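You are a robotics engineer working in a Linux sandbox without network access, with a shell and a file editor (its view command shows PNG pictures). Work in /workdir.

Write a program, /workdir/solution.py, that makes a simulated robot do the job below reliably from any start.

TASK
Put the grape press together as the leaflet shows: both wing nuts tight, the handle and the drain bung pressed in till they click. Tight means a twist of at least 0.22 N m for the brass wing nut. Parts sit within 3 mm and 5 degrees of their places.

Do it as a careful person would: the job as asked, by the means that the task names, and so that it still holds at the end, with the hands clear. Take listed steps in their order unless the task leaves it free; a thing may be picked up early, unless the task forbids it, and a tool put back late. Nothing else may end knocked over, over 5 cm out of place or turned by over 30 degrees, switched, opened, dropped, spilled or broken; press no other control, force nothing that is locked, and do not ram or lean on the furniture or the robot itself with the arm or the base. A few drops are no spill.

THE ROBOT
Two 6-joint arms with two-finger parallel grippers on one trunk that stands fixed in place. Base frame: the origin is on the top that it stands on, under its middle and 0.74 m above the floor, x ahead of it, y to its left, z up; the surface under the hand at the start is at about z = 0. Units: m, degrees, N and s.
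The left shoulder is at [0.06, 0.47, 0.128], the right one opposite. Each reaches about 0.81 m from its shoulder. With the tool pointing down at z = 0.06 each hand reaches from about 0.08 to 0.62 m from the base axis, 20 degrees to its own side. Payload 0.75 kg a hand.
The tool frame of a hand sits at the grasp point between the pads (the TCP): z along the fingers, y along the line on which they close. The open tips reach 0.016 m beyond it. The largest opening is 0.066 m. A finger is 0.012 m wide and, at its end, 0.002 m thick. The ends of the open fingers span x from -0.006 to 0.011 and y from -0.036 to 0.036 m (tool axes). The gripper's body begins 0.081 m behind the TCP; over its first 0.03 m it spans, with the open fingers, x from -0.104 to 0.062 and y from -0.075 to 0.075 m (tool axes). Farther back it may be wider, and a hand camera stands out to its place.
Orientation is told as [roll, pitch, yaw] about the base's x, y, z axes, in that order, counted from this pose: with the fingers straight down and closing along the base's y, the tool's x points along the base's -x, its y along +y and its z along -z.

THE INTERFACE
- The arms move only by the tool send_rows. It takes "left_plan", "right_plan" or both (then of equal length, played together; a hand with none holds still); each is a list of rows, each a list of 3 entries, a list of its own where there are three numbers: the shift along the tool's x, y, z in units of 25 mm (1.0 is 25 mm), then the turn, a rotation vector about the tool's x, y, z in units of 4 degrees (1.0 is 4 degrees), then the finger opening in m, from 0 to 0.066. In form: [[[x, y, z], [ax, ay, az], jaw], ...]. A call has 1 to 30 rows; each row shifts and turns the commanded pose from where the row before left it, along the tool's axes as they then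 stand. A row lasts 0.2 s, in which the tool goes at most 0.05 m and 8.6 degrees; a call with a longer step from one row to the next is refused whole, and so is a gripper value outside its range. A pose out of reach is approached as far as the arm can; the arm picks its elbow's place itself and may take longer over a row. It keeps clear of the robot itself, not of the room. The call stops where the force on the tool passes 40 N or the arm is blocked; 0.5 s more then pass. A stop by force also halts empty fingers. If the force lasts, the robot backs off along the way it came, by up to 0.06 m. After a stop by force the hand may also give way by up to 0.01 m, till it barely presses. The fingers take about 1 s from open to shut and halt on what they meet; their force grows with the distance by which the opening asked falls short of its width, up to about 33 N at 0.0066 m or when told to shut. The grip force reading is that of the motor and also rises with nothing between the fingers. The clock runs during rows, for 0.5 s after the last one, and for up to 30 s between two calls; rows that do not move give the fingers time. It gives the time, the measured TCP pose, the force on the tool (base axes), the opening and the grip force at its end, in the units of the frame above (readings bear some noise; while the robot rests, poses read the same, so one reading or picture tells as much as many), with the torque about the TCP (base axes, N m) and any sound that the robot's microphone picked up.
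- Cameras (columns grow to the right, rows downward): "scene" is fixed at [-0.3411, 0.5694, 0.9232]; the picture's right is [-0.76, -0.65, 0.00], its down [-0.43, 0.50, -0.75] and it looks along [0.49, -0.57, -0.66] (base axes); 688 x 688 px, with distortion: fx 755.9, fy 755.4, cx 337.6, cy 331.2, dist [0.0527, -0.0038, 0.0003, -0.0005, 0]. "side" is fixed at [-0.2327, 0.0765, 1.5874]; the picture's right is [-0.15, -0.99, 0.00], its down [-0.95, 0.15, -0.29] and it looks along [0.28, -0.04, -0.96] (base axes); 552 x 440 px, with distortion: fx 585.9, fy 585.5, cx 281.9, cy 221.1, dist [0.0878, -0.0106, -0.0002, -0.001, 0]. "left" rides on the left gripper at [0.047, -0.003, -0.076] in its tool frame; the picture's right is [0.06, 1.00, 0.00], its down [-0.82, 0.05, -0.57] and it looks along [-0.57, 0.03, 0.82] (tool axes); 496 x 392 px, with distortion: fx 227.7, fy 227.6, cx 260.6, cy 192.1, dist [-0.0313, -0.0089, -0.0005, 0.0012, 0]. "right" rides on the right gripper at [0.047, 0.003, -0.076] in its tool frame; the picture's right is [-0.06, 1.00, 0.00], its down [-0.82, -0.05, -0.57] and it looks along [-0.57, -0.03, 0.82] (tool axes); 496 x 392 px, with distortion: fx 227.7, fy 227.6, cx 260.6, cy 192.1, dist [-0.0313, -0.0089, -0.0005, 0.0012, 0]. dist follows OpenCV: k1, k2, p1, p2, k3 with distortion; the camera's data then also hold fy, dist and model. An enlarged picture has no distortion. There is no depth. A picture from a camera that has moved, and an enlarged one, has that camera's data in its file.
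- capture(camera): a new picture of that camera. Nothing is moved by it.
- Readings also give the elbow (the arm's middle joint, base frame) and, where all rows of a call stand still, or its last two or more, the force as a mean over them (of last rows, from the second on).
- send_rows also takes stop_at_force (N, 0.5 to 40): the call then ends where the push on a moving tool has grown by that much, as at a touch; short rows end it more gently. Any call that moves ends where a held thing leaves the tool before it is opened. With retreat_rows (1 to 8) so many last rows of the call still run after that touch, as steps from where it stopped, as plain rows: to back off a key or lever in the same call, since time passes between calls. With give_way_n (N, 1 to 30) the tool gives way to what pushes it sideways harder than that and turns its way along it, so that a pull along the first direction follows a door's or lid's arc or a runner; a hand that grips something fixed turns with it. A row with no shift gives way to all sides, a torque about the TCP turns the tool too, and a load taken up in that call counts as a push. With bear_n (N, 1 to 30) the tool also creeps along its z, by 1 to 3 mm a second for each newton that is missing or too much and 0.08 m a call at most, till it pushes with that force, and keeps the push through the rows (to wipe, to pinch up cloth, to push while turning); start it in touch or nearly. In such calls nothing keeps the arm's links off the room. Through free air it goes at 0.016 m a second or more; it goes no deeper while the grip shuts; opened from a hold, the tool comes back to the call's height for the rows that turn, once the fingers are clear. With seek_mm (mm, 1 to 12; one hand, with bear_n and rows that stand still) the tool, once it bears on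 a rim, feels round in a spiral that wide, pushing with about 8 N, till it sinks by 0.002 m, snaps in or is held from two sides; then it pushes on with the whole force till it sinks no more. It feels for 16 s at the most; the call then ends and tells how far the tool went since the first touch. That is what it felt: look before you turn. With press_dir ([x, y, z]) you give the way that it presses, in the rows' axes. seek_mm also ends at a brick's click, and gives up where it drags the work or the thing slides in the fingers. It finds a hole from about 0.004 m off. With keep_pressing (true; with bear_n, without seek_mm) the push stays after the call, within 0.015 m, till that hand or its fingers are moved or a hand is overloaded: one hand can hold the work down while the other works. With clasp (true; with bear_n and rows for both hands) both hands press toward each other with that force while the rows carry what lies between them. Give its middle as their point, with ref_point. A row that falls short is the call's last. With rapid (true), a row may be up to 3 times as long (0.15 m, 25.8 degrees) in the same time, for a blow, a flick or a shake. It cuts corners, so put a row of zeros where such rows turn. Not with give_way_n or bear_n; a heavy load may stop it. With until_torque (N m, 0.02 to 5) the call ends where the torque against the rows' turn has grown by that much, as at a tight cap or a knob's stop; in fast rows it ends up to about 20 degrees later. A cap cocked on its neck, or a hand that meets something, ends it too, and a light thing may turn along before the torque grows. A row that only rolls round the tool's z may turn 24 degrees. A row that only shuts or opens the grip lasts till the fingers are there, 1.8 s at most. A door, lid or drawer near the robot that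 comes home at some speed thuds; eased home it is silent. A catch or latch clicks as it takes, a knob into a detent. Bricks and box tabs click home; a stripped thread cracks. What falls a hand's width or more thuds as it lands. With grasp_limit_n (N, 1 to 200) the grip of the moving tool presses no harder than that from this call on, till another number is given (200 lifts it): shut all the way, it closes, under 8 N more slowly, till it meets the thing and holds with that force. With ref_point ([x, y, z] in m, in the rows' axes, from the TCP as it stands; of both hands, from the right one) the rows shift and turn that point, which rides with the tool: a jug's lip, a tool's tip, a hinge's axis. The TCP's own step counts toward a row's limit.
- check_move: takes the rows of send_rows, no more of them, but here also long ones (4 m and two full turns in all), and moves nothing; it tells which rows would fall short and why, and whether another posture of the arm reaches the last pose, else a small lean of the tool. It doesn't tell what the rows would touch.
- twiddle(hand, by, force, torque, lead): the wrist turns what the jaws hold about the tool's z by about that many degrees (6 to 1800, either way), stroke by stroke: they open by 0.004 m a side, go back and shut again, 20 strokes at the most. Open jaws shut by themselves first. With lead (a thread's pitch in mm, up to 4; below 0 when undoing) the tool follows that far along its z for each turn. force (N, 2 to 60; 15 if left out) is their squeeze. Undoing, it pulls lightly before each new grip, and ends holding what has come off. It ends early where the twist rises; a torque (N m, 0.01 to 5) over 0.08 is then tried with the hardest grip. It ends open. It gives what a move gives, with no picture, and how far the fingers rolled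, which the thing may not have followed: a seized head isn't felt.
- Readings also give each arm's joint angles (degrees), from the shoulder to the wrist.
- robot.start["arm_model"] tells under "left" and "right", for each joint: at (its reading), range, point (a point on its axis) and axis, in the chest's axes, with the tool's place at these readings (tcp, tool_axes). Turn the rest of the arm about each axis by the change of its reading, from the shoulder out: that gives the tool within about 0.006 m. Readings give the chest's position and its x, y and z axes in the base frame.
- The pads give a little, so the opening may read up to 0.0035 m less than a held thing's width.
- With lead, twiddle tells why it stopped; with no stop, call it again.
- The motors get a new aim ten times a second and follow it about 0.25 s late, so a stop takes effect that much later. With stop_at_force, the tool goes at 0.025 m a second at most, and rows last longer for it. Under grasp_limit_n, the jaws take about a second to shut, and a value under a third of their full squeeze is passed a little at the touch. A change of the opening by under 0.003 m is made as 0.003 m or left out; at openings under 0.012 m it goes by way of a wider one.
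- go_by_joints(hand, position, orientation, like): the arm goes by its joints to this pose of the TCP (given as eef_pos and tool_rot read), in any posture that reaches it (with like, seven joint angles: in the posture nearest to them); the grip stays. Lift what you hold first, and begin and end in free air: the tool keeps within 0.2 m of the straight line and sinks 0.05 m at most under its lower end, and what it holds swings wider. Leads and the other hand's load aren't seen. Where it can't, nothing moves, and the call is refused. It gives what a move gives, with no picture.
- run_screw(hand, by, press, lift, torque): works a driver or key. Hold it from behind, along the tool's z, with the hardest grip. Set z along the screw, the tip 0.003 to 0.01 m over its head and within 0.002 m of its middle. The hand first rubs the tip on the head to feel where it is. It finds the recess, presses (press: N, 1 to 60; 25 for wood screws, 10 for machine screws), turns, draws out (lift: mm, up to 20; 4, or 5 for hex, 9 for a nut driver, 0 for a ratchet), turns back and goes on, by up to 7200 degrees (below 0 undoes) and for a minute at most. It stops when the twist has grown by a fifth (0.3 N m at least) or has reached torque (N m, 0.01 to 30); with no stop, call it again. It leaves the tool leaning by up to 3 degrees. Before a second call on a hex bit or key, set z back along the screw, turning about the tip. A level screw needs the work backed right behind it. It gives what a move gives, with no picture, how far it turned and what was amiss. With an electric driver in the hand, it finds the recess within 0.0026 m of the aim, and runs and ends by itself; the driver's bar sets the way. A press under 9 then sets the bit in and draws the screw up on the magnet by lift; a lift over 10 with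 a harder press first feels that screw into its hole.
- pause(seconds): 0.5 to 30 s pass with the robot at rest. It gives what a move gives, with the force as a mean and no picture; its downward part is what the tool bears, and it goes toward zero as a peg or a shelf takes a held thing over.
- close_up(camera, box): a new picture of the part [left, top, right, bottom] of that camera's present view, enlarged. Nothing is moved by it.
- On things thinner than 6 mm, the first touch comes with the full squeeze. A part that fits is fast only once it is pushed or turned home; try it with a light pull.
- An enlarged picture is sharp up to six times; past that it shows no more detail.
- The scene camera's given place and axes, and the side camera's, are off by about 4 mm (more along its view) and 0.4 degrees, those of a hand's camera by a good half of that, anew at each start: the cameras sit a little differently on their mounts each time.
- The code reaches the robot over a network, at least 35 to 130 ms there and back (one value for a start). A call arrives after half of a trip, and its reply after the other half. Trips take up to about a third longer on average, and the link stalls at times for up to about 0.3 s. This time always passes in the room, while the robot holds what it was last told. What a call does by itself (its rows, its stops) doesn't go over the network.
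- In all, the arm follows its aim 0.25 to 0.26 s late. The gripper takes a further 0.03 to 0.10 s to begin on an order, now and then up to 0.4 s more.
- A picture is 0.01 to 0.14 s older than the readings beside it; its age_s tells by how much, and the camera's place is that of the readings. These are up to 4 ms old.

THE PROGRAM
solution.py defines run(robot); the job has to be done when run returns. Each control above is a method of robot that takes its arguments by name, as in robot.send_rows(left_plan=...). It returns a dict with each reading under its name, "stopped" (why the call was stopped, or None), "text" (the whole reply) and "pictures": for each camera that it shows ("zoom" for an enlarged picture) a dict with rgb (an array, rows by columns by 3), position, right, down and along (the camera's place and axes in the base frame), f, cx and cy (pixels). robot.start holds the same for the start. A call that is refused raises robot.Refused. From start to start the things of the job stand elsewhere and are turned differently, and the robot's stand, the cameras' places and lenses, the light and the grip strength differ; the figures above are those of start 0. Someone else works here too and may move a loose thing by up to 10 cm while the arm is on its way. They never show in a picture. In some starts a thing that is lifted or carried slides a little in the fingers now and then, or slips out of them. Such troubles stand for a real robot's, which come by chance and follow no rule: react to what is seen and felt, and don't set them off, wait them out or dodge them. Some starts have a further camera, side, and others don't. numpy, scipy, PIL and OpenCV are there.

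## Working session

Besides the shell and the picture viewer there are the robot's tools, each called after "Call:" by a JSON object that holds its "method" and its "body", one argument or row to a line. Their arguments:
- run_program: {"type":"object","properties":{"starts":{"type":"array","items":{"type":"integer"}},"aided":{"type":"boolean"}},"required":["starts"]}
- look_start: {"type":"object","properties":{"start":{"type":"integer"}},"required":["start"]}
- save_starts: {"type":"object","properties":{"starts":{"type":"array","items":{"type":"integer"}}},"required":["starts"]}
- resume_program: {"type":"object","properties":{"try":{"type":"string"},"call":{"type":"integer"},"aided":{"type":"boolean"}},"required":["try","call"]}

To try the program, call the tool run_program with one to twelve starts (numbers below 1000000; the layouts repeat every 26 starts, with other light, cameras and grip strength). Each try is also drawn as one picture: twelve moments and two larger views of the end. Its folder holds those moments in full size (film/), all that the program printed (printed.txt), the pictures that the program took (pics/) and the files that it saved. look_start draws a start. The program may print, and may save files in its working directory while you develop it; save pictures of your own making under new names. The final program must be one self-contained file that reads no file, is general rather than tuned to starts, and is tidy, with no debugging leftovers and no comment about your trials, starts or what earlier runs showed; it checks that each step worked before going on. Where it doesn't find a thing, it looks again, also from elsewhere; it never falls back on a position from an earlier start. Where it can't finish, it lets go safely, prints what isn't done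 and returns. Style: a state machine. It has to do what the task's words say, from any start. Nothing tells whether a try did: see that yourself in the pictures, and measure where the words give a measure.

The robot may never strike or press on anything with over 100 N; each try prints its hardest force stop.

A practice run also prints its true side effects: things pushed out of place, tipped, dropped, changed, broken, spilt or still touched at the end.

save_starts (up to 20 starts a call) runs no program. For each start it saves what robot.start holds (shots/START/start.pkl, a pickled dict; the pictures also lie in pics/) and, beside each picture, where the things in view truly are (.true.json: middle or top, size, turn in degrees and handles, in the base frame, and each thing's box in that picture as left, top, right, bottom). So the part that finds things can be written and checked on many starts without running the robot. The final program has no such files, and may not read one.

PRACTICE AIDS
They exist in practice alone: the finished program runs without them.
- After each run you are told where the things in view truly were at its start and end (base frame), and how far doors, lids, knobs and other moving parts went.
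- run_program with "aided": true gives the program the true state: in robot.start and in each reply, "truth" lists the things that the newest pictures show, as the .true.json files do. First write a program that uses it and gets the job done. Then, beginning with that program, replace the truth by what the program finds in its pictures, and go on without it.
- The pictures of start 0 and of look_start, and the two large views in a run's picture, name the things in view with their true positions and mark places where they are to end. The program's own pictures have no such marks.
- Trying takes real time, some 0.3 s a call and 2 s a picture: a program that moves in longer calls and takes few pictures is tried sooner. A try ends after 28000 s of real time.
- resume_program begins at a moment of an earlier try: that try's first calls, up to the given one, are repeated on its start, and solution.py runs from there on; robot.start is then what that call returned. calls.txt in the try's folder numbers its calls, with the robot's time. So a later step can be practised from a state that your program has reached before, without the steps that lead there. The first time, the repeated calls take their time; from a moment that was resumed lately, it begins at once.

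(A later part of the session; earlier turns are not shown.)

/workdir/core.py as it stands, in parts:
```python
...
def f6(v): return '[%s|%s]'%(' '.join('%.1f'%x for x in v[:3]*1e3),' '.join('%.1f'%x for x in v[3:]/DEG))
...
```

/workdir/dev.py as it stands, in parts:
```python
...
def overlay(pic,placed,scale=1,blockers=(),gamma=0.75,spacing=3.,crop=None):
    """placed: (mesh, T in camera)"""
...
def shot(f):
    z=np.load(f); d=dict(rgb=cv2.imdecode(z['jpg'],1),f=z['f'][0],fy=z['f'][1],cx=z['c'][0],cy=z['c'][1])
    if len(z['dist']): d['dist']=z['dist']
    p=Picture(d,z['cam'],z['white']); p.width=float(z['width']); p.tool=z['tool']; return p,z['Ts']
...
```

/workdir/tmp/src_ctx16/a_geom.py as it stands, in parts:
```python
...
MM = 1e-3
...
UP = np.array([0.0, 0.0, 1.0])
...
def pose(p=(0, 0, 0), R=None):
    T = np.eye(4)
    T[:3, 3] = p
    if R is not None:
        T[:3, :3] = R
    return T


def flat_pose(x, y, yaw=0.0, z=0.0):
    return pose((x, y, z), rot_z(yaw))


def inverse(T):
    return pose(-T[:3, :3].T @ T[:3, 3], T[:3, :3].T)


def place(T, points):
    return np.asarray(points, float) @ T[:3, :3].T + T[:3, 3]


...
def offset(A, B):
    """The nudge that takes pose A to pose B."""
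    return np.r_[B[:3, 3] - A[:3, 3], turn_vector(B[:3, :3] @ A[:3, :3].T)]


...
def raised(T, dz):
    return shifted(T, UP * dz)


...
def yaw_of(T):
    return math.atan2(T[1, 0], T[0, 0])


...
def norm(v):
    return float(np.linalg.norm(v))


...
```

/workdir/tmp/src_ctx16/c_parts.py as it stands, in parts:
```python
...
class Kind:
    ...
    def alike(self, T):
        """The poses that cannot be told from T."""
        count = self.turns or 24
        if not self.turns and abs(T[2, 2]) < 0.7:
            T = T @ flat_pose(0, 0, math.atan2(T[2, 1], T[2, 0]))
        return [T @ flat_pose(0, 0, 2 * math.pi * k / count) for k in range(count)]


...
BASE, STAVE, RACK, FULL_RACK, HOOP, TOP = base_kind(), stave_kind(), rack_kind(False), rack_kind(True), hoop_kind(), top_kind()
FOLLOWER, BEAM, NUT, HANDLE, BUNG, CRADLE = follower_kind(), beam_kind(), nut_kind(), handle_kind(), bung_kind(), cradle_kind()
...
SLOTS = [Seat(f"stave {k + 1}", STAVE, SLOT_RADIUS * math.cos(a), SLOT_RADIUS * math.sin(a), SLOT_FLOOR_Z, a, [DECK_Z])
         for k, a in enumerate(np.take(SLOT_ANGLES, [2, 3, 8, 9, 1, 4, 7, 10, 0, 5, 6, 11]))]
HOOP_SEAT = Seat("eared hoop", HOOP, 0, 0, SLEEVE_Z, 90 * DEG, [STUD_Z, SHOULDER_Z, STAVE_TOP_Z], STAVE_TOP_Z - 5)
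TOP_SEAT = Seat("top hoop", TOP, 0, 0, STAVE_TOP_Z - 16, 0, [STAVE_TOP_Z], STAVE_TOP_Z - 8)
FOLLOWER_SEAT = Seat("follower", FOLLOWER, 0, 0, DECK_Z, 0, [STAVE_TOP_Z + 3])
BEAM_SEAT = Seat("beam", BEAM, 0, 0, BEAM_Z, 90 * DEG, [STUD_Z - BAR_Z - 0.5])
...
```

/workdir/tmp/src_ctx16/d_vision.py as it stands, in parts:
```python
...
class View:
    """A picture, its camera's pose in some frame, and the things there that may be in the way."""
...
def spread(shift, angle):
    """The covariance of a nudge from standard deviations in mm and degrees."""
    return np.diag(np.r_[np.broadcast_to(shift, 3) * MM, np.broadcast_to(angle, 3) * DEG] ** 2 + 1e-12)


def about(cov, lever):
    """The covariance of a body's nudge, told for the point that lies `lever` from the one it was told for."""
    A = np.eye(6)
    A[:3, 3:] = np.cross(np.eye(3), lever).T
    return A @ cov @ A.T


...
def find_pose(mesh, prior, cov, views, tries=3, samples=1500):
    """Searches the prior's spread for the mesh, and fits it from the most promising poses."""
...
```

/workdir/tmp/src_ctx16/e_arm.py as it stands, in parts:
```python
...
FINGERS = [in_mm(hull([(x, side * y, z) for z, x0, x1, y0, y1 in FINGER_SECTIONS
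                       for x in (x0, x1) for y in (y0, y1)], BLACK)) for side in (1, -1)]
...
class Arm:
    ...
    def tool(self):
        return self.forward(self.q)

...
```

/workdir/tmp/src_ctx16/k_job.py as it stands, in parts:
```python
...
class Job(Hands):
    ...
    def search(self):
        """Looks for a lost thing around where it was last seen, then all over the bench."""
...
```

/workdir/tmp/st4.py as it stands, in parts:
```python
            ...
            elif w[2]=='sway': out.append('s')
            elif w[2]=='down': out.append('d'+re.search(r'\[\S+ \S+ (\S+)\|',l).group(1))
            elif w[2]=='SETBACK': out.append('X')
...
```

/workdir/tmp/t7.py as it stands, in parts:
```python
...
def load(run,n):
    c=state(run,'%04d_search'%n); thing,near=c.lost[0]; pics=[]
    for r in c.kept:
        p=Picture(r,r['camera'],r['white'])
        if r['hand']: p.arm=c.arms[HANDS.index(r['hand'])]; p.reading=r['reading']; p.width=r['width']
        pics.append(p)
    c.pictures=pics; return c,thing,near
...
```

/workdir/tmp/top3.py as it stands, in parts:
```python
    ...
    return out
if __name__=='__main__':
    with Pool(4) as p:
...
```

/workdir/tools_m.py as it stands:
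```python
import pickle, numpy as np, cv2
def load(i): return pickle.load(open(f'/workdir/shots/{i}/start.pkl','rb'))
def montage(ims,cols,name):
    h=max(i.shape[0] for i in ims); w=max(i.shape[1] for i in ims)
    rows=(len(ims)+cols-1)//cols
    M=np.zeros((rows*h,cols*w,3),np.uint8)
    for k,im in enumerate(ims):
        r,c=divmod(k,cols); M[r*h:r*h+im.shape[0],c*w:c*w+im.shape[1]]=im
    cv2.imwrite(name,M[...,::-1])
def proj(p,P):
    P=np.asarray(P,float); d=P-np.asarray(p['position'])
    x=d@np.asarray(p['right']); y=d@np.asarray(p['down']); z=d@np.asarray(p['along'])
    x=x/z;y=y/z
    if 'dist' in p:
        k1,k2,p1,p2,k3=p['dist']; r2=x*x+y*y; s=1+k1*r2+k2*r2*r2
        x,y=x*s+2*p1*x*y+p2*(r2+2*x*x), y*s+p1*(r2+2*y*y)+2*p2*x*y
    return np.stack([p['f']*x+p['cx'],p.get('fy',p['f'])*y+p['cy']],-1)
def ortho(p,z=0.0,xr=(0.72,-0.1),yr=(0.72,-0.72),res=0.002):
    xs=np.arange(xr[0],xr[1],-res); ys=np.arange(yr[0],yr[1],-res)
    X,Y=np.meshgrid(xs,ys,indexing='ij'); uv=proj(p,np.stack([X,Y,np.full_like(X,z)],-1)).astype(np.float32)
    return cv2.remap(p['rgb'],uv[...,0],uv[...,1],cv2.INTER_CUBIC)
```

View /workdir/tmp/a.png

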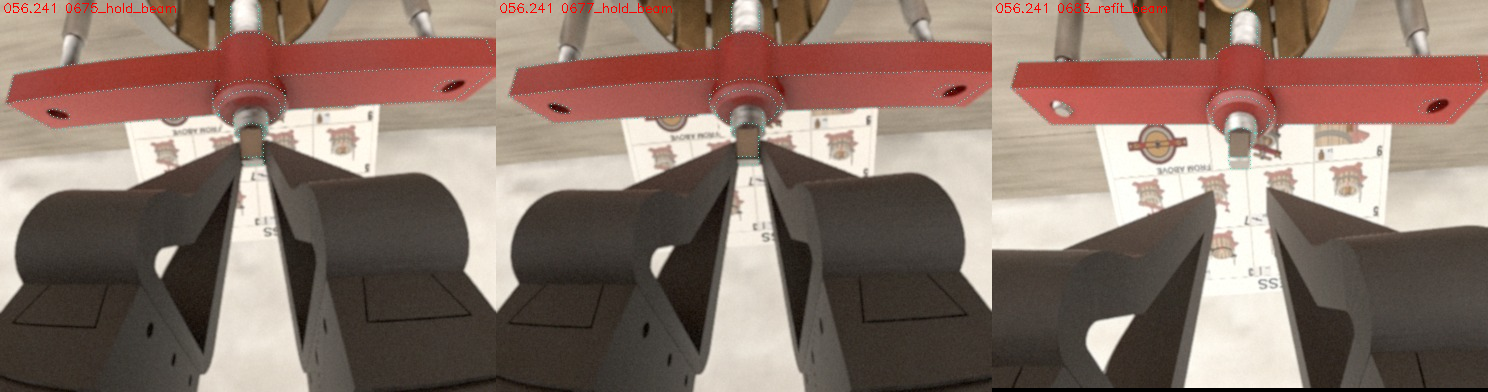

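```bash
cd /workdir && cat > tmp/st8.py <<'E'
import glob,re,sys
import numpy as np
for f in sorted(sum([glob.glob(f'/workdir/runs/{r}_start*/log.txt') for r in sys.argv[1:]],[])):
    L=[l for l in open(f) if not l.startswith('  ')]
    on=False; out=[]; cum=None
    for l in L:
        w=l.split()
        if len(w)>3 and w[2]=='==':
            on=w[3]=='beam'
            if on: out.append('|'+re.search(r'(left|right) grip (\d+)',l).group(0).replace('eft grip ','').replace('ight grip ',''))
        elif on and len(w)>2:
            m=re.search(r'\[(\S+) (\S+) (\S+)\|(\S+) (\S+) (\S+)\]',l); v=np.array(m.groups(),float) if m else None
            if w[2]=='over': out.append('O'); cum=np.zeros(6)
            elif w[2] in('gate','sway','more','down') and m: out.append('%s%.0f'%(w[2][0],v[2]))
            elif w[2]=='hold' and cum is not None: cum+=v; out[-1]+='(%.1f)'%np.hypot(cum[3],cum[5]) if np.hypot(cum[3],cum[5])>0.9 else ''
            elif w[2]=='base': cum=None
            elif w[2]=='SETBACK': out.append('X'); cum=None
            elif w[2]=='press': out.append('P')
    print(f.split('/')[3][:3],f.split('/')[3][9:],' '.join(out)[:230])
E
./py tmp/st8.py 044 048 049 050 051 052 053 054 055 056 | grep -E ' s-?[0-9]|X|P'
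```

```text
044 53 |l12 O g-2(1.1) s-10(1.6) d-2
044 56 |l12 O g-0 s-12 d-1
044 58 |r8 O g-2(1.0) s-6 d-1
044 64 |r9 X X X X
048 78 |r9 O g-0(1.0) s-6 d17 O g0 s-8 d-0
048 91 |r11 O g-2 m-2 s-7 d-2
049 106 |r10 X |r11 O g0 s-10 d-0
049 111 |r11 O g-0(1.4) s-9 d2
049 115 |r12 O g-3 m-4 s-10 d-2
049 118 |l12 O g0 s-1 s-1 s-1(1.1) O g-3 d-1
050 15 |r12 X |r11 O g-4 d-1
050 17 |l12 X X X X X X X
051 20 |l6 X |l15 X |l12 X |l15 X |l11 O g-0 s-1 s-10 d-1
051 21 |l15 X |l15 |l15 |l15 |l15 |l15 X |l15 |l15 |l15 |l15 |l15
051 23 |l9 X |l15 |l12 O g-5 d-1
052 145 |r11 O g-1 s-8 d-1
052 147 |l12 O g-3 s-13 d-1
052 148 |l12 O g-2 s-11(1.7) d-1
052 149 |l9 O g-0 s-9 d-1
052 150 |l6 O g0 s-8 d-0
052 155 |l12 O g-2(1.5) m-3 s-12(2.1) d-2
052 156 |r9 O g-1 s-8 d-1
053 154 |r11 O g-2 s-9 d0
053 158 |r10 O g-2 m-4 s-10 d-3
053 160 |l12 O g-2 s-3 s-3(1.1) s-2(1.1) O g-2 s-8(1.7) s-11(5.5) s-12(10.2) X X X X X
053 161 |r9 O g-1 s-8 d-1
053 162 |r8 O g-0 s-7 d-1
054 181 |l12 O g-3(1.3) m-2 s-8(2.0) d-1
054 186 |l12 O g3 s-2(0.9) s-2(1.6) s-2(1.9) O g-1 m-1 s-2 m-1 s-1 m-1 s-1 m-1 O g-1 m-1 s-2 m-1 s-1 m-1 s-6(1.3) m-6 d-1
054 189 |r11 O g-3 m-5 d2 O g-6 d18 X |r12 X |r12 X |r12 O g-5 d18 X |r12 X |r12 X |r11 X |r11 X |r10 O g-2 s-8 d1
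054 193 |r12 O g-4(1.0) m-2 s-11 d-2
055 209 |l12 P P P P X
055 212 |l12 g-1 s-14
055 219 |r12 P P P P X |r12 |r12 O g-3 s-9(0.9) d-1
055 222 |l12 X P X P X X |l12 X |r12 X |r12 X |r12 X |r12 X |r12 X |r12 X |r12 X
055 226 |l12 P
056 241 |r11 O g-1 s-8(1.6) d20 P P P P X |r12 X P X |r12 O g-2(1.2) s-9(2.6) X P P P P X |r10 O g-5 X P
056 245 |r12 |r12 O g-3(1.4) s-12(0.9) d-2
056 248 |l12 O g-0 s-1 s-1 s-11 d-0
056 254 |l6 O g-0 s-5 d-1
```

```bash
cd /workdir && ./lg 053_start160 110 | sed -n '/== beam/,/SETBACK/p' | grep -E 'over|gate|hold|sway|down|more|seated|SETB|!!'; echo; ./lg 056_start241 140 | sed -n '/^810 /,/== left wing/p' | grep -E '==|over|gate|hold|sway |down|more|seated|SETB|!!|press' | cut -c1-120; ./lg 048_start78 110 | sed -n '/== beam/,/seated/p' | grep -E 'over|gate|hold|sway|down|more|seated|SETB|!!'
```

```text
498 953 hold beam [2.2 -0.3 -3.0|0.0 1.0 -0.3] 0.66 668 w 9.70
503 965 over [-1.6 -0.9 29.2|0.2 -0.1 -0.1]
504 968 gate [-1.9 -2.1 -2.4|-0.2 -0.1 0.1]
505 968 hold beam [0.0 -0.7 -0.0|0.6 0.2 -0.1] 0.65 665 w 9.70
506 975 sway [-0.9 -3.7 -2.6|-0.2 -0.4 -0.0]
507 975 hold beam [0.4 -0.6 -0.6|0.0 0.5 -0.4] 0.65 664 w 9.70
508 982 sway [-0.7 -2.4 -2.8|-0.0 -0.7 0.3]
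509 982 hold beam [0.2 -0.2 -1.7|0.1 0.5 -0.3] 0.65 664 w 9.70
510 989 sway [0.4 -4.2 -2.2|-0.3 -0.6 0.1]
511 989 hold beam [0.7 0.1 -1.4|0.0 1.0 0.0] 0.65 662 w 9.70
514 993 hold beam [-0.1 0.7 0.8|-0.3 -0.1 0.4] 0.66 665 w 9.70
519 1002 over [0.4 1.0 30.9|0.4 -0.1 -0.1]
520 1005 gate [0.7 0.8 -2.2|-0.1 -0.5 0.1]
521 1005 hold beam [0.0 -0.7 0.2|0.6 -0.0 -0.1] 0.65 666 w 9.70
522 1012 sway [-1.1 -0.3 -8.5|1.3 0.1 -0.4]
523 1012 hold beam [-2.5 2.8 4.2|-2.2 -3.3 0.8] 0.65 671 w 9.90
524 1019 sway [-2.5 -1.1 -11.3|1.6 0.3 -0.5]
525 1019 hold beam [-4.2 4.6 5.0|-3.6 -5.4 1.1] 0.64 664 w 10.30
526 1026 sway [-2.0 -1.8 -11.7|1.2 0.4 -0.6]
527 1026 hold beam [-2.6 5.7 2.5|-4.6 -4.0 1.1] 0.64 634 w 10.60
529 1033 !! send_rows stopped in row 21 (left hand): the held thing left the tool; cmd=meas [] [64.9, 87.3] 
530 1034 SETBACK insert beam stopped in row 21 (left hand): the held thing left the tool; ['travel', 'follow',

810 1401 hold beam [5.8 0.4 6.8|0.1 -1.5 1.1] 0.60 641 w 9.50
815 1407 over [-0.1 1.3 31.8|0.1 -0.1 0.2]
816 1409 gate [0.3 1.1 -1.7|0.1 -0.3 0.2]
817 1409 hold beam [-0.5 -2.3 0.9|0.8 -0.7 -0.9] 0.61 647 w 9.50
818 1416 sway [-0.5 -3.4 -9.3|-1.1 0.8 -0.3]
819 1416 hold beam [-3.0 6.3 4.0|-2.6 -3.5 2.8] 0.59 656 w 9.50
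821 1420 !! send_rows stopped in row 5 (right hand): the held thing left the tool; cmd=meas [] [88.0, 79.7] 
822 1421 SETBACK insert beam stopped in row 5 (right hand): the held thing left the tool; ['lower', 'bring', 'line']
829 1425 snap recover right [ 0.26 -0.05  0.27] w 8.00
847 1456 press right 13 1.17 [ 57.59  16.13  82.25  22.49  53.18 -41.29]
859 1479 seated [1.6 9.0 16.9|5.5 -3.3 1.2] high 27.97 False
859 1479 press right 12 1.22 [ 59.77  21.64  70.52  13.36  66.45 -33.13]
873 1503 seated [2.1 9.6 15.5|6.5 -3.8 1.4] high 28.34 False
873 1503 press left 7 1.22 [ -59.58   21.12   69.31   -7.77   76.7  -148.51]
888 1533 seated [1.6 3.0 23.4|4.2 -5.5 1.0] high 32.40 False
888 1533 press left 5 1.36 [-71.67  24.12  66.61  23.9   81.63 -73.46]
904 1563 seated [4.2 4.6 20.3|6.2 -6.8 1.2] high 33.08 False
904 1563 SETBACK check beam the beam stands too high []
908 1568 snap recover left [0.27 0.01 0.28] w 48.00
908 1568 == beam right grip 10 1.97 [ 0.3  -0.05  0.14] [ 0.29 -0.05  0.12]
920 1590 hold beam [10.3 -2.9 4.4|1.8 1.9 -0.5] 0.53 695 w 9.50
922 1592 hold beam [-0.8 0.1 0.9|0.0 -0.5 0.0] 0.51 694 w 9.50
927 1598 over [-0.3 0.9 33.0|0.2 0.0 0.1]
928 1600 gate [0.4 1.6 -4.9|0.2 0.0 0.1]
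929 1600 hold beam [-1.9 0.7 1.4|-0.5 -1.5 0.2] 0.54 697 w 9.50
933 1607 !! send_rows stopped in row 5 (right hand): the held thing left the tool; cmd=meas [] [87.6, 77.8] 
934 1608 SETBACK insert beam stopped in row 5 (right hand): the held thing left the tool; ['lower', 'bring', 'line']
941 1612 snap recover right [ 0.28 -0.06  0.26] w 8.00
959 1645 press right 2 0.00 [  55.92   10.85   83.1     0.     86.05 -123.95]
970 1663 seated [-1.5 1.7 -3.2|-0.6 -1.2 0.1] high -1.84 False
970 1663 == left wing nut right grip 4 4.15 [ 0.2  -0.32 -0.  ] [0.29 0.04 0.18]
471 862 hold beam [1.5 0.0 -0.3|-0.3 0.7 -0.3] 0.59 654 w 9.60
476 869 over [-0.8 -0.2 31.1|-0.2 0.1 0.0]
477 871 gate [-0.3 -0.3 -0.5|0.3 -0.3 -0.2]
478 871 hold beam [-0.3 2.0 1.8|-1.0 0.1 -0.3] 0.62 637 w 9.60
479 878 sway [0.5 -1.2 -6.2|-0.8 0.3 0.2]
480 878 hold beam [-0.8 -1.2 0.5|1.1 -0.6 0.3] 0.62 643 w 9.60
481 880 down [1.1 6.6 17.1|2.6 -1.7 0.9]
484 884 hold beam [-5.9 -1.4 3.1|0.4 -5.5 0.1] 0.56 642 w 9.60
489 890 over [-0.6 -0.2 31.2|-0.1 0.1 -0.0]
490 892 gate [-0.2 0.1 0.0|0.4 -0.2 0.1]
491 892 hold beam [0.2 -0.0 0.1|0.1 0.2 0.1] 0.58 637 w 9.60
492 899 sway [-0.7 -2.2 -7.6|-1.0 0.7 0.2]
493 899 hold beam [-1.0 0.4 0.8|-0.4 -0.7 -0.2] 0.61 627 w 9.60
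494 901 down [0.5 -0.7 -0.5|-0.0 -0.1 -0.1]
498 906 seated [2.4 -0.3 -1.9|0.4 -0.2 0.1] high -1.21 False
```

```bash
cd /workdir && cat > tmp/bm1.py <<'E'
import sys,glob
from dev import *
ims=[]
for a in sys.argv[1:]:
    run,n=a.split(':'); run=run.replace('.','_start')
    f=glob.glob(f'/workdir/runs/{run}/v/{n}*.npz')[0]; pic,Ts=shot(f)
    fs=sorted(glob.glob(f'/workdir/runs/{run}/v/*_base.npz')); allb=[np.load(f)['Ts'][0] for f in fs]
    B=flat_pose(*np.median([b[:2,3] for b in allb],0),np.median([yaw_of(b) for b in allb]),np.median([b[2,3] for b in allb]))
    G=B@raised(BEAM_SEAT.T,BEAM_SEAT.gates[0]); T=min(BEAM.alike(Ts[0]),key=lambda T:norm(offset(G,T)[3:]))
    ends=[(place(T,np.array([s*94,0,39])*MM)-place(G,np.array([s*94,0,39])*MM))*1e3 for s in (1,-1)]
    print(a,f6(offset(G,T)),ends)
    C=inverse(pic.camera); im=overlay(pic,[(BASE.mesh,C@B)],2,[(BEAM.mesh,C@Ts[0])],spacing=8)[:330]
    cv2.putText(im,a,(400,320),0,.7,(0,0,255),2); ims.append(im)
montage(ims,2,'/workdir/tmp/a.png')
E
./py tmp/bm1.py 056.241:0677 056.241:0819 056.241:0929 053.160:0523 054.189:0518 048.78:0480 052.145:0500 052.147:0472
```

```text
056.241:0677 [-0.5 2.5 -8.0|1.5 -0.3 0.8] [array([-2.07,  1.43, -5.56]), array([  0.71,   1.51, -10.52])]
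056.241:0819 [2.7 3.4 -10.0|2.8 -2.7 -0.1] [array([ 1.02,  1.42, -5.51]), array([  0.78,   1.64, -14.65])]
056.241:0929 [1.2 2.6 -4.9|0.8 -1.5 0.2] [array([-0.23,  2.1 , -3.6 ]), array([ 0.54,  2.12, -6.19])]
053.160:0523 [2.5 2.1 -7.4|3.1 -3.3 0.7] [array([-1.03, -0.2 , -2.44]), array([  1.69,   0.12, -12.57])]
054.189:0518 [-1.3 0.7 -5.7|0.5 0.5 0.1] [array([-1.2 ,  0.42, -4.94]), array([-0.86,  0.42, -6.5 ])]
048.78:0480 [0.4 -2.2 -5.9|-1.7 -0.2 -0.5] [array([ 1.03, -1.13, -8.73]), array([-0.57, -1.05, -3.16])]
052.145:0500 [2.7 1.1 -8.0|0.5 -1.0 -0.4] [array([ 2.62,  0.81, -7.18]), array([ 1.4 ,  0.82, -8.78])]
052.147:0472 [1.8 0.7 -12.8|1.3 -2.7 -0.4] [array([  0.61,  -0.15, -10.82]), array([ -0.59,  -0.11, -14.98])]
```

View /workdir/tmp/a.png

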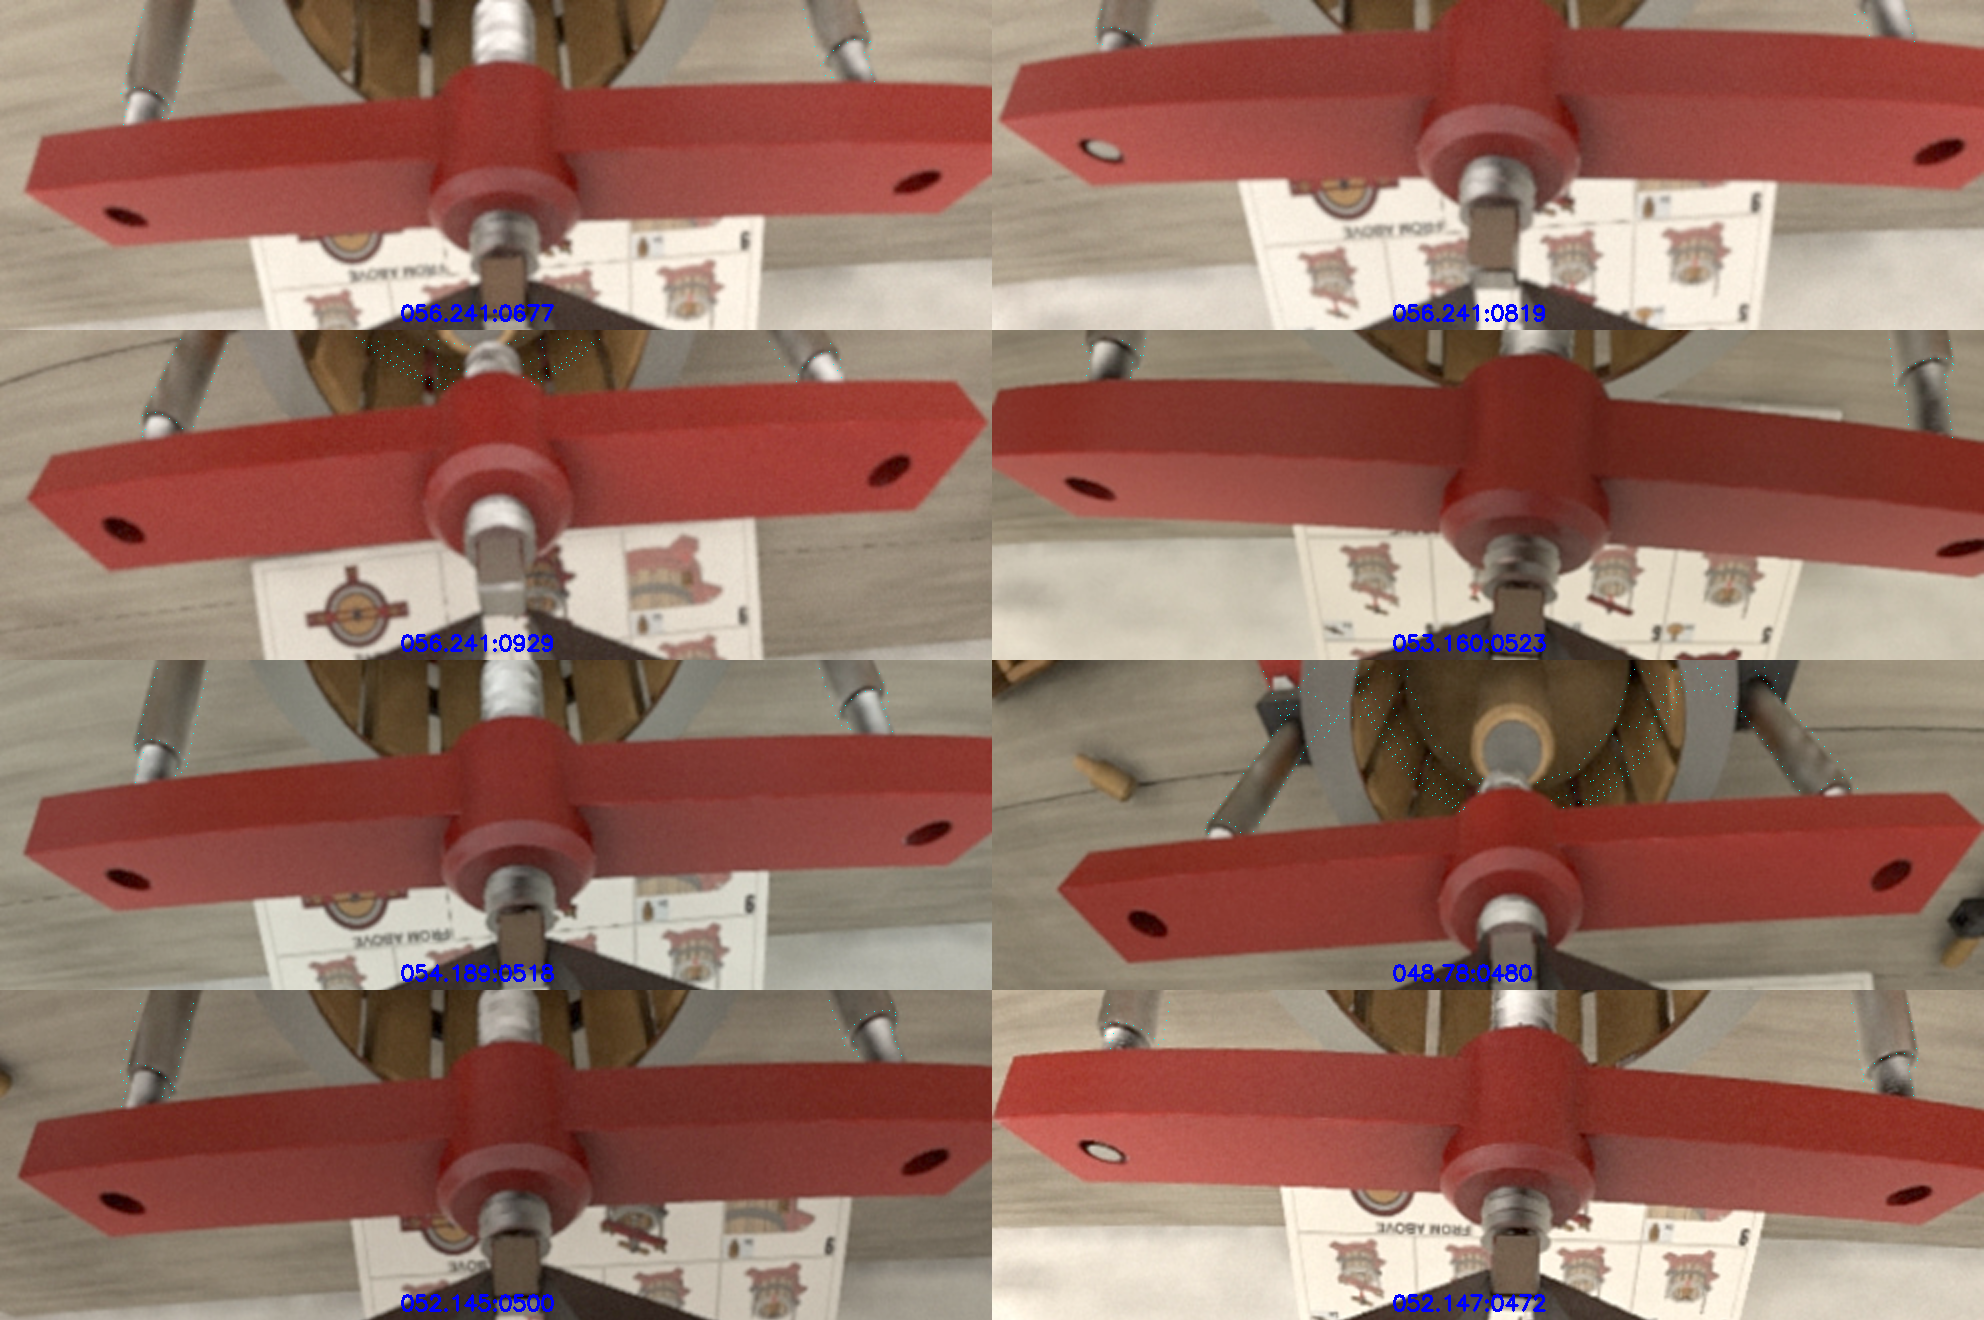

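```bash
cd /workdir && cat > tmp/bm2.py <<'E'
import sys,glob,re
from dev import *
for d in sorted(sum([glob.glob(f'/workdir/runs/{r}_start*') for r in sys.argv[1:]],[])):
    try: L=[l.split() for l in open(d+'/log.txt') if not l.startswith('  ')]
    except: continue
    fs=sorted(glob.glob(f'{d}/v/*_base.npz'))
    if not fs: continue
    allb=[np.load(f)['Ts'][0] for f in fs]
    B=flat_pose(*np.median([b[:2,3] for b in allb],0),np.median([yaw_of(b) for b in allb]),np.median([b[2,3] for b in allb]))
    G=B@raised(BEAM_SEAT.T,BEAM_SEAT.gates[0]); on=False; out=[]; prev=''
    for w in L:
        if len(w)<4: continue
        if w[2]=='==': on=w[3]=='beam'
        if not on: continue
        if w[2]=='hold' and prev in('gate','sway'):
            f=glob.glob(f'{d}/v/{int(w[0]):04d}_hold_beam.npz')
            if f:
                T=min(BEAM.alike(np.load(f[0])['Ts'][0]),key=lambda T:norm(offset(G,T)[3:]))
                e=sorted([(place(T,np.array([s*94,0,39])*MM)-place(G,np.array([s*94,0,39])*MM))[2]*1e3 for s in (1,-1)])
                out.append('%s%.0f/%.0f'%(prev[0],e[1],e[0]))
        if w[2]=='down' and '|' in ' '.join(w): out.append('D'+re.search(r'\[\S+ \S+ (\S+)\|',' '.join(w)).group(1))
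        if w[2]=='SETBACK': out.append('X')
        if w[2] not in('!!','??'): prev=w[2]
    print(d.split('/')[-1].replace('_start','.'),' '.join(out)[:100],end=' ;  ')
E
./py tmp/bm2.py 048 049 052 053 054 056 | fold -w 220
```

```text
048.102 g-2/-2 D-1.4 ;  048.103 g-4/-5 D-0.6 ;  048.78 g0/-4 s-3/-9 D17.1 g0/-1 s-7/-9 D-0.5 ;  048.82 g-5/-8 D1.6 ;  048.84 g-2/-3 D-0.9 ;  048.87 g-1/-1 D-1.3 ;  048.90 g-6/-8 D-1.2 ;  048.91 g-2/-2 s-8/-8 D-1.9 ;  049
.105 g-3/-3 D-1.1 ;  049.106 X g0/-0 s-9/-10 D-0.3 ;  049.107 g-4/-4 D-1.1 ;  049.109 g-2/-2 D-1.1 ;  049.111 g2/-2 s-8/-13 D1.9 ;  049.112 g-3/-3 D-1.3 ;  049.114 g-5/-6 D-0.6 ;  049.115 g-2/-3 s-8/-10 D-1.5 ;  049.118 
g-0/-1 s-1/-1 s-1/-2 s-1/-1 g-4/-5 D-0.9 ;  049.120 g-5/-7 D-0.6 ;  049.123  ;  052.145 g-1/-1 s-7/-9 D-1.4 ;  052.147 g-1/-2 s-11/-15 D-1.2 ;  052.148 g-1/-5 s-11/-14 D-1.3 ;  052.149 g1/0 s-8/-9 D-1.4 ;  052.150 g1/-0 
s-7/-8 D-0.4 ;  052.151 g-4/-4 D-1.1 ;  052.152 g-3/-3 D-1.9 ;  052.153 g-5/-6 D-1.6 ;  052.155 g-1/-4 s-11/-14 D-1.7 ;  052.156 g-1/-2 s-6/-8 D-1.2 ;  053.154 g-1/-3 s-9/-11 D0.3 ;  053.157 g-6/-7 D-0.9 ;  053.158 g-2/-
2 s-8/-11 D-2.9 ;  053.159 g-4/-4 D-2.1 ;  053.160 g0/-2 s-0/-2 s0/-1 s0/-1 g-0/-2 s-2/-13 s-3/-18 s-3/-19 X X X X X ;  053.161 g1/-3 s-6/-12 D-0.7 ;  053.162 g1/-2 s-7/-8 D-1.0 ;  053.165 g-3/-3 D-1.4 ;  053.168 g-3/-4 
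D-2.6 ;  053.169 g-3/-4 D-0.8 ;  054.173 g-9/-10 D-0.9 ;  054.174 g-2/-2 D-1.1 ;  054.181 g-2/-5 s-9/-10 D-0.8 ;  054.183 g-2/-2 D-1.4 ;  054.186 g-1/-3 s-1/-3 s-1/-3 s-1/-2 g-2/-2 s-2/-2 s-2/-2 s-2/-2 g-2/-2 s-2/-2 s-2/
-2 s-3/-10 D-0.8 ;  054.189 g-2/-3 D2.1 g-5/-6 D18.3 X X X g-4/-5 D18.4 X X X X X g-1/-2 s-9/-9 D0.6 ;  054.190 g-4/-4 D-1.2 ;  054.192 g-3/-4 D-1.1 ;  054.193 g-1/-5 s-7/-15 D-1.5 ;  054.196 g-6/-6 D-0.4 ;  056.233 g-3/
-3 D-1.2 ;  056.235 g-3/-3 D-1.2 ;  056.238 g-3/-5 D-1.6 ;  056.241 g-0/-3 s-6/-11 D19.5 X X X g-0/-4 s-6/-15 X X g-4/-6 X ;  056.245 g0/-5 s-10/-16 D-1.6 ;  056.248 g1/0 s1/0 s1/0 s-7/-13 D-0.5 ;  056.251 g-7/-7 D-1.7 ;
  056.252 g-0/-8 g-4/-4 D-0.3 ;  056.254 g1/-0 s-5/-5 D-1.3 ;  056.258 g-2/-3 D-1.0 ;  
```

```bash
cd /workdir && cat > tmp/bm3.py <<'E'
import sys,glob,re
from dev import *
from multiprocessing import Pool
def one(d):
    cv2.setNumThreads(1)
    L=[l.split() for l in open(d+'/log.txt') if not l.startswith('  ')]
    fs=sorted(glob.glob(f'{d}/v/*_base.npz'))
    if not fs: return []
    allb=[np.load(f)['Ts'][0] for f in fs]
    B=flat_pose(*np.median([b[:2,3] for b in allb],0),np.median([yaw_of(b) for b in allb]),np.median([b[2,3] for b in allb]))
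    on=False; out=[]; prev=''; last=None
    for w in L:
        if len(w)<4: continue
        if w[2]=='==': on=w[3]=='beam'
        if not on: continue
        if w[2]=='hold' and prev in('gate','sway'): last=int(w[0])
        if w[2]=='down' and '|' in ' '.join(w) and last:
            D=float(re.search(r'\[\S+ \S+ (\S+)\|',' '.join(w)).group(1))
            pic,Ts=shot(glob.glob(f'{d}/v/{last:04d}_hold_beam.npz')[0])
            bl=[(s.kind.mesh,B@s.T) for s in SLOTS+[HOOP_SEAT,TOP_SEAT,FOLLOWER_SEAT]]+[(BEAM.mesh,Ts[0])]+[(m,pic.tool@pose((0,side*pic.width/2,0))) for m,side in zip(FINGERS,(1,-1))]
            fit=find_pose(BASE.mesh,B,about(spread(1.5,0.5),-UP*0.17),[View(pic,pic.camera,bl)],3,600)
            row=[]
            for Bx in (B,fit.T):
                G=Bx@raised(BEAM_SEAT.T,BEAM_SEAT.gates[0]); T=min(BEAM.alike(Ts[0]),key=lambda T:norm(offset(G,T)[3:]))
                row.append(np.array([(place(T,np.array([s*94,0,39])*MM)-place(G,np.array([s*94,0,39])*MM))*1e3 for s in (1,-1)]))
            out.append((d.split('/')[-1].replace('_start','.'),D,fit.share,fit.count,*row))
        if w[2] not in('!!','??'): prev=w[2]
    return out
if __name__=='__main__':
    with Pool(4) as p: R=sum(p.map(one,sorted(sum([glob.glob(f'/workdir/runs/{r}_start*') for r in sys.argv[1:]],[]))),[])
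    f=lambda a:'[%4.1f %4.1f |%4.1f |%5.1f %5.1f]'%(a[0,0],a[1,0],a[:,1].mean(),a[0,2],a[1,2])
    for n,D,s,c,a,b in R:
        if D>5 or c<130 and n[:3] in('056','054'): print(n,D,'%.2f %d'%(s,c),f(a),f(b))
    for sel,name in((lambda r:r[3]<100,'few'),(lambda r:r[3]>=100,'many')):
      g=[r for r in R if r[1]<5 and sel(r)]
      for k in(4,5):
        A=np.array([[r[k][:,0].mean(),(r[k][0,0]-r[k][1,0])/2,r[k][:,1].mean()] for r in g]); print(name,len(g),'x,half dx,y mean',A.mean(0),'sd',A.std(0))
E
./py tmp/bm3.py 048 049 052 053 054 056
```

```text
048.78 17.1 0.40 117 [ 1.0 -0.6 |-1.1 | -8.7  -3.2] [ 0.1 -1.4 |-0.4 | -9.0  -3.2]
054.173 -0.9 0.34 76 [-0.9 -0.1 | 0.1 | -9.2 -10.2] [ 0.3  0.9 | 0.6 | -9.5 -10.8]
054.174 -1.1 0.32 70 [ 0.3 -0.1 | 0.1 | -2.3  -2.0] [ 0.1  0.0 | 0.3 | -2.7  -2.0]
054.181 -0.8 0.24 70 [ 2.5  1.2 |-0.4 | -9.5 -10.3] [ 3.1  2.5 | 0.7 | -8.4  -9.0]
054.183 -1.4 0.27 73 [-0.1 -0.4 |-0.2 | -2.5  -1.6] [ 0.5  0.6 | 0.1 | -2.6  -1.4]
054.186 -0.8 0.30 37 [ 4.1  2.8 | 1.2 | -2.9 -10.2] [ 5.2  3.7 | 0.8 | -3.0 -10.6]
054.189 2.1 0.32 90 [-0.6 -1.3 | 0.2 | -2.2  -3.1] [-0.5 -1.2 | 0.8 | -1.5  -3.2]
054.189 18.3 0.32 90 [-1.2 -0.9 | 0.4 | -4.9  -6.5] [-1.4 -0.7 | 1.0 | -5.0  -6.6]
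054.189 18.4 0.27 69 [-0.6 -0.5 | 0.2 | -4.0  -4.9] [-0.1  0.0 | 1.1 | -4.4  -5.3]
054.189 0.6 0.37 118 [ 1.1 -0.7 | 1.1 | -8.8  -9.0] [ 1.0 -0.6 | 1.3 | -7.4  -8.3]
054.192 -1.1 0.45 120 [-0.3 -0.2 |-0.7 | -2.7  -3.8] [-0.3 -0.4 | 0.3 | -3.8  -4.0]
054.193 -1.5 0.34 98 [ 2.4  0.3 | 0.2 |-14.9  -7.2] [ 2.9  0.5 | 0.3 |-15.7  -7.5]
054.196 -0.4 0.30 91 [ 0.8  0.6 | 0.2 | -6.3  -5.7] [ 0.5 -0.5 |-0.5 | -7.1  -6.1]
056.233 -1.2 0.30 34 [ 0.2  0.1 | 0.3 | -3.3  -3.1] [ 1.1  1.0 | 0.5 | -3.2  -3.1]
056.235 -1.2 0.31 86 [-0.2 -1.2 |-0.4 | -3.2  -3.3] [ 1.0 -0.3 |-0.4 | -3.7  -3.8]
056.238 -1.6 0.28 58 [ 2.3  0.2 |-1.2 | -4.9  -3.0] [ 2.1  0.4 |-0.2 | -5.1  -3.1]
056.241 19.5 0.30 89 [-2.1  0.7 | 1.5 | -5.6 -10.5] [-2.0  0.3 | 1.6 | -6.1 -11.7]
056.245 -1.6 0.35 105 [ 2.7  0.6 |-0.9 |-16.3 -10.0] [ 3.0  0.9 |-1.1 |-16.5 -10.5]
056.248 -0.5 0.32 91 [ 2.1  1.3 | 0.8 | -7.3 -12.8] [ 1.9  0.4 | 0.5 | -8.2 -13.6]
056.251 -1.7 0.31 56 [-0.2 -1.2 |-1.3 | -6.5  -7.2] [ 0.6  0.5 |-0.1 | -6.3  -6.7]
056.252 -0.3 0.31 66 [-0.3  0.1 | 0.9 | -4.2  -4.3] [ 0.1  0.8 | 0.7 | -4.7  -3.9]
056.254 -1.3 0.41 53 [-1.3 -2.0 | 0.6 | -4.7  -4.7] [-1.3 -1.8 | 0.9 | -4.0  -4.3]
056.258 -1.0 0.38 91 [-0.2 -1.3 | 1.0 | -2.4  -3.1] [ 1.4 -0.4 |-0.3 | -3.1  -3.3]
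few 31 x,half dx,y mean [0.5  0.44 0.23] sd [1.35 0.45 0.61]
few 31 x,half dx,y mean [0.9  0.48 0.31] sd [1.24 0.53 0.57]
many 26 x,half dx,y mean [ 0.52  0.15 -0.14] sd [1.04 0.52 0.82]
many 26 x,half dx,y mean [ 0.38  0.13 -0.07] sd [0.85 0.48 0.65]
```

```bash
cd /workdir && cat > tmp/st9.py <<'E'
import glob,re,sys
for f in sorted(sum([glob.glob(f'/workdir/runs/{r}_start*/log.txt') for r in sys.argv[1:]],[])):
    out=[]
    L=[l for l in open(f) if not l.startswith('  ')]
    k=[i for i,l in enumerate(L) if '== bung' in l]
    if not k: continue
    n=0
    for l in L[k[0]:]:
        w=l.split()
        if len(w)<3: continue
        if w[2]=='touch': out.append(re.search(r'\[\S+ \S+ (\S+)\|',l).group(1)+('/' if n%2==0 else ' ')); n+=1
        if w[2]=='seated' : out.append('S%s '%re.search(r'\[\S+ \S+ (\S+)\|',l).group(1)) if 'False' in l else 0
        if w[2]=='SETBACK': out.append('X ')
    print(f.split('/')[3][9:]+':',''.join(out)[:110],end='; ')
E
./py tmp/st9.py 049 052 053 054 056 | fold -w 220; echo; ./lg 056_start251 150 | sed -n '/== bung/,$p' | grep -E '==|hold|SETB|replan|aside|touch|over' | head -30
```

```text
105: 1.1/-0.1 0.5/-3.7 S6.5 ; 106: 0.6/-4.5 S6.8 ; 107: -0.1/-4.7 S4.1 ; 111: 0.2/0.1 -1.4/-0.3 -1.0/-0.2 -0.4/-3.7 S6.5 ; 112: 1.1/-0.4 1.1/-0.0 0.9/-4.1 S6.3 ; 114: 0.6/-3.6 S7.0 ; 115: -0.3/-0.9 1.3/-0.8 2.0/-4.2 S3.9
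 ; 118: 0.4/-4.3 S6.2 ; 120: 0.8/-4.4 S6.1 ; 145: -0.2/-3.9 S5.3 ; 147: 1.1/-3.7 S7.6 ; 148: -0.0/-0.9 0.5/-0.2 3.9/-0.5 1.9/-3.7 S5.7 ; 149: 1.1/-1.0 0.4/-0.2 0.5/-3.7 S4.7 ; 150: 1.9/0.0 2.5/-4.0 S6.1 ; 151: 1.7/-3.1 S
5.5 ; 152: 2.1/-0.2 1.8/-3.4 S6.2 ; 153: 1.2/-3.8 S7.5 ; 155: 0.0/-0.6 1.7/-3.3 S5.9 ; 156: 0.2/-3.9 S5.8 ; 154: X X 0.4/-4.0 S4.3 ; 157: 0.2/-3.6 S6.5 ; 158: 3.0/-2.1 S9.6 ; 159: 1.8/-3.4 S6.7 ; 160: 1.8/-0.4 3.6/-3.8 S
7.9 ; 161: -0.4/-4.3 S6.5 ; 162: -0.6/-4.9 S5.3 ; 165: -0.2/-0.5 0.3/-3.7 S5.4 ; 168: -0.3/0.0 -0.6/-3.9 S6.7 ; 169: -0.6/-1.0 0.5/-4.9 S4.8 ; 173: 0.8/-3.2 S8.7 ; 174: -0.4/-0.9 -0.9/-1.1 1.8/-0.1 1.7/-1.6 S6.2 ; 181: 0
.0/-0.7 1.2/-0.2 0.9/-3.9 S4.9 ; 183: 1.3/0.1 2.0/-3.7 S7.1 ; 186: 0.6/-1.0 1.1/-0.5 3.2/-4.0 S6.7 ; 189: -0.2/-5.0 S5.3 ; 190: -0.4/-0.4 0.4/-0.1 1.2/1.1 1.7/0.4 1.3/1.4 1.4/-5.1 S5.0 ; 192: 1.3/-0.4 1.7/-0.7 0.6/-0.1 1
.1/-0.1 1.6/-0.0 2.8/-0.1 2.5/-0.1 2.3/-0.3 2.4/-0.3 1.5/-0.1 2.7/-0.1 2.9/-0.0 X ; 193: 0.3/-0.4 2.2/-3.6 S6.1 ; 196: 0.4/-3.8 S6.1 ; 233: 0.5/-1.9 S6.7 ; 235: -0.5/-3.6 S6.7 ; 238: X 1.5/-0.5 1.7/-0.4 2.6/-4.3 S7.5 ; 2
41: -3.2/-0.7 -2.3/-0.4 -2.9/-0.1 -2.4/-5.7 S2.2 ; 245: 1.0/-4.3 S5.4 ; 248: 1.1/-3.5 S3.8 ; 251: 1.0/-1.0 X X X 2.0/-4.2 S7.6 ; 252: 0.6/-1.6 X X X -0.7/-0.3 0.1/-4.4 S6.1 ; 254: 2.7/-3.1 S6.7 ; 258: 0.5/-0.1 -1.5/-0.1 
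0.6/0.3 -0.8/-0.3 0.6/-3.5 S4.8 ; 
694 1296 == bung right grip 1 1.30 [ 0.3  -0.39  0.01] [ 0.19 -0.    0.01]
704 1327 hold bung [-0.3 0.0 -0.2|0.1 -0.2 -0.5] 0.81 326 w 16.50
708 1332 over [-0.3 -0.1 3.7|-0.1 0.2 -0.1]
709 1334 touch [1.0 3.1 1.0|0.8 -0.3 0.0]
715 1344 over [-0.7 -0.1 3.6|-0.1 0.2 -0.0]
716 1346 touch [0.5 1.7 -1.0|0.5 -0.3 0.0]
721 1350 hold bung [-2.6 0.3 -3.3|-0.2 -8.9 -0.7] 0.82 342 w 16.50
721 1350 SETBACK insert bung out of reach ['posture_for']
727 1354 hold bung [-0.0 0.0 -0.0|0.2 -0.0 -0.2] 0.82 324 w 16.50
727 1354 SETBACK insert bung out of reach ['posture_for']
733 1360 hold bung [-0.0 -0.0 -0.0|0.2 -0.0 -0.2] 0.82 325 w 16.50
733 1360 SETBACK insert bung out of reach ['posture_for']
737 1363 aside 0.11 [ 0.39 -0.32  0.01]
738 1363 hold bung [0.0 0.0 -0.0|0.1 -0.0 -0.2] 0.81 327 w 16.50
740 1370 hold bung [-0.0 -0.0 0.4|0.2 0.2 -0.1] 0.75 323 w 16.50
745 1378 == bung right grip 0 1.75 [ 0.39 -0.32  0.01] [ 0.19 -0.    0.01]
754 1397 hold bung [-0.4 -0.1 0.7|0.6 -0.3 -0.2] 0.81 324 w 16.50
761 1407 over [-0.3 0.7 4.8|0.2 -0.1 0.1]
762 1410 touch [0.8 2.2 2.0|0.8 -0.6 0.3]
768 1420 over [-1.0 0.6 4.6|0.0 -0.1 0.2]
769 1423 touch [-0.2 1.5 -4.2|0.6 -0.0 0.1]
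```

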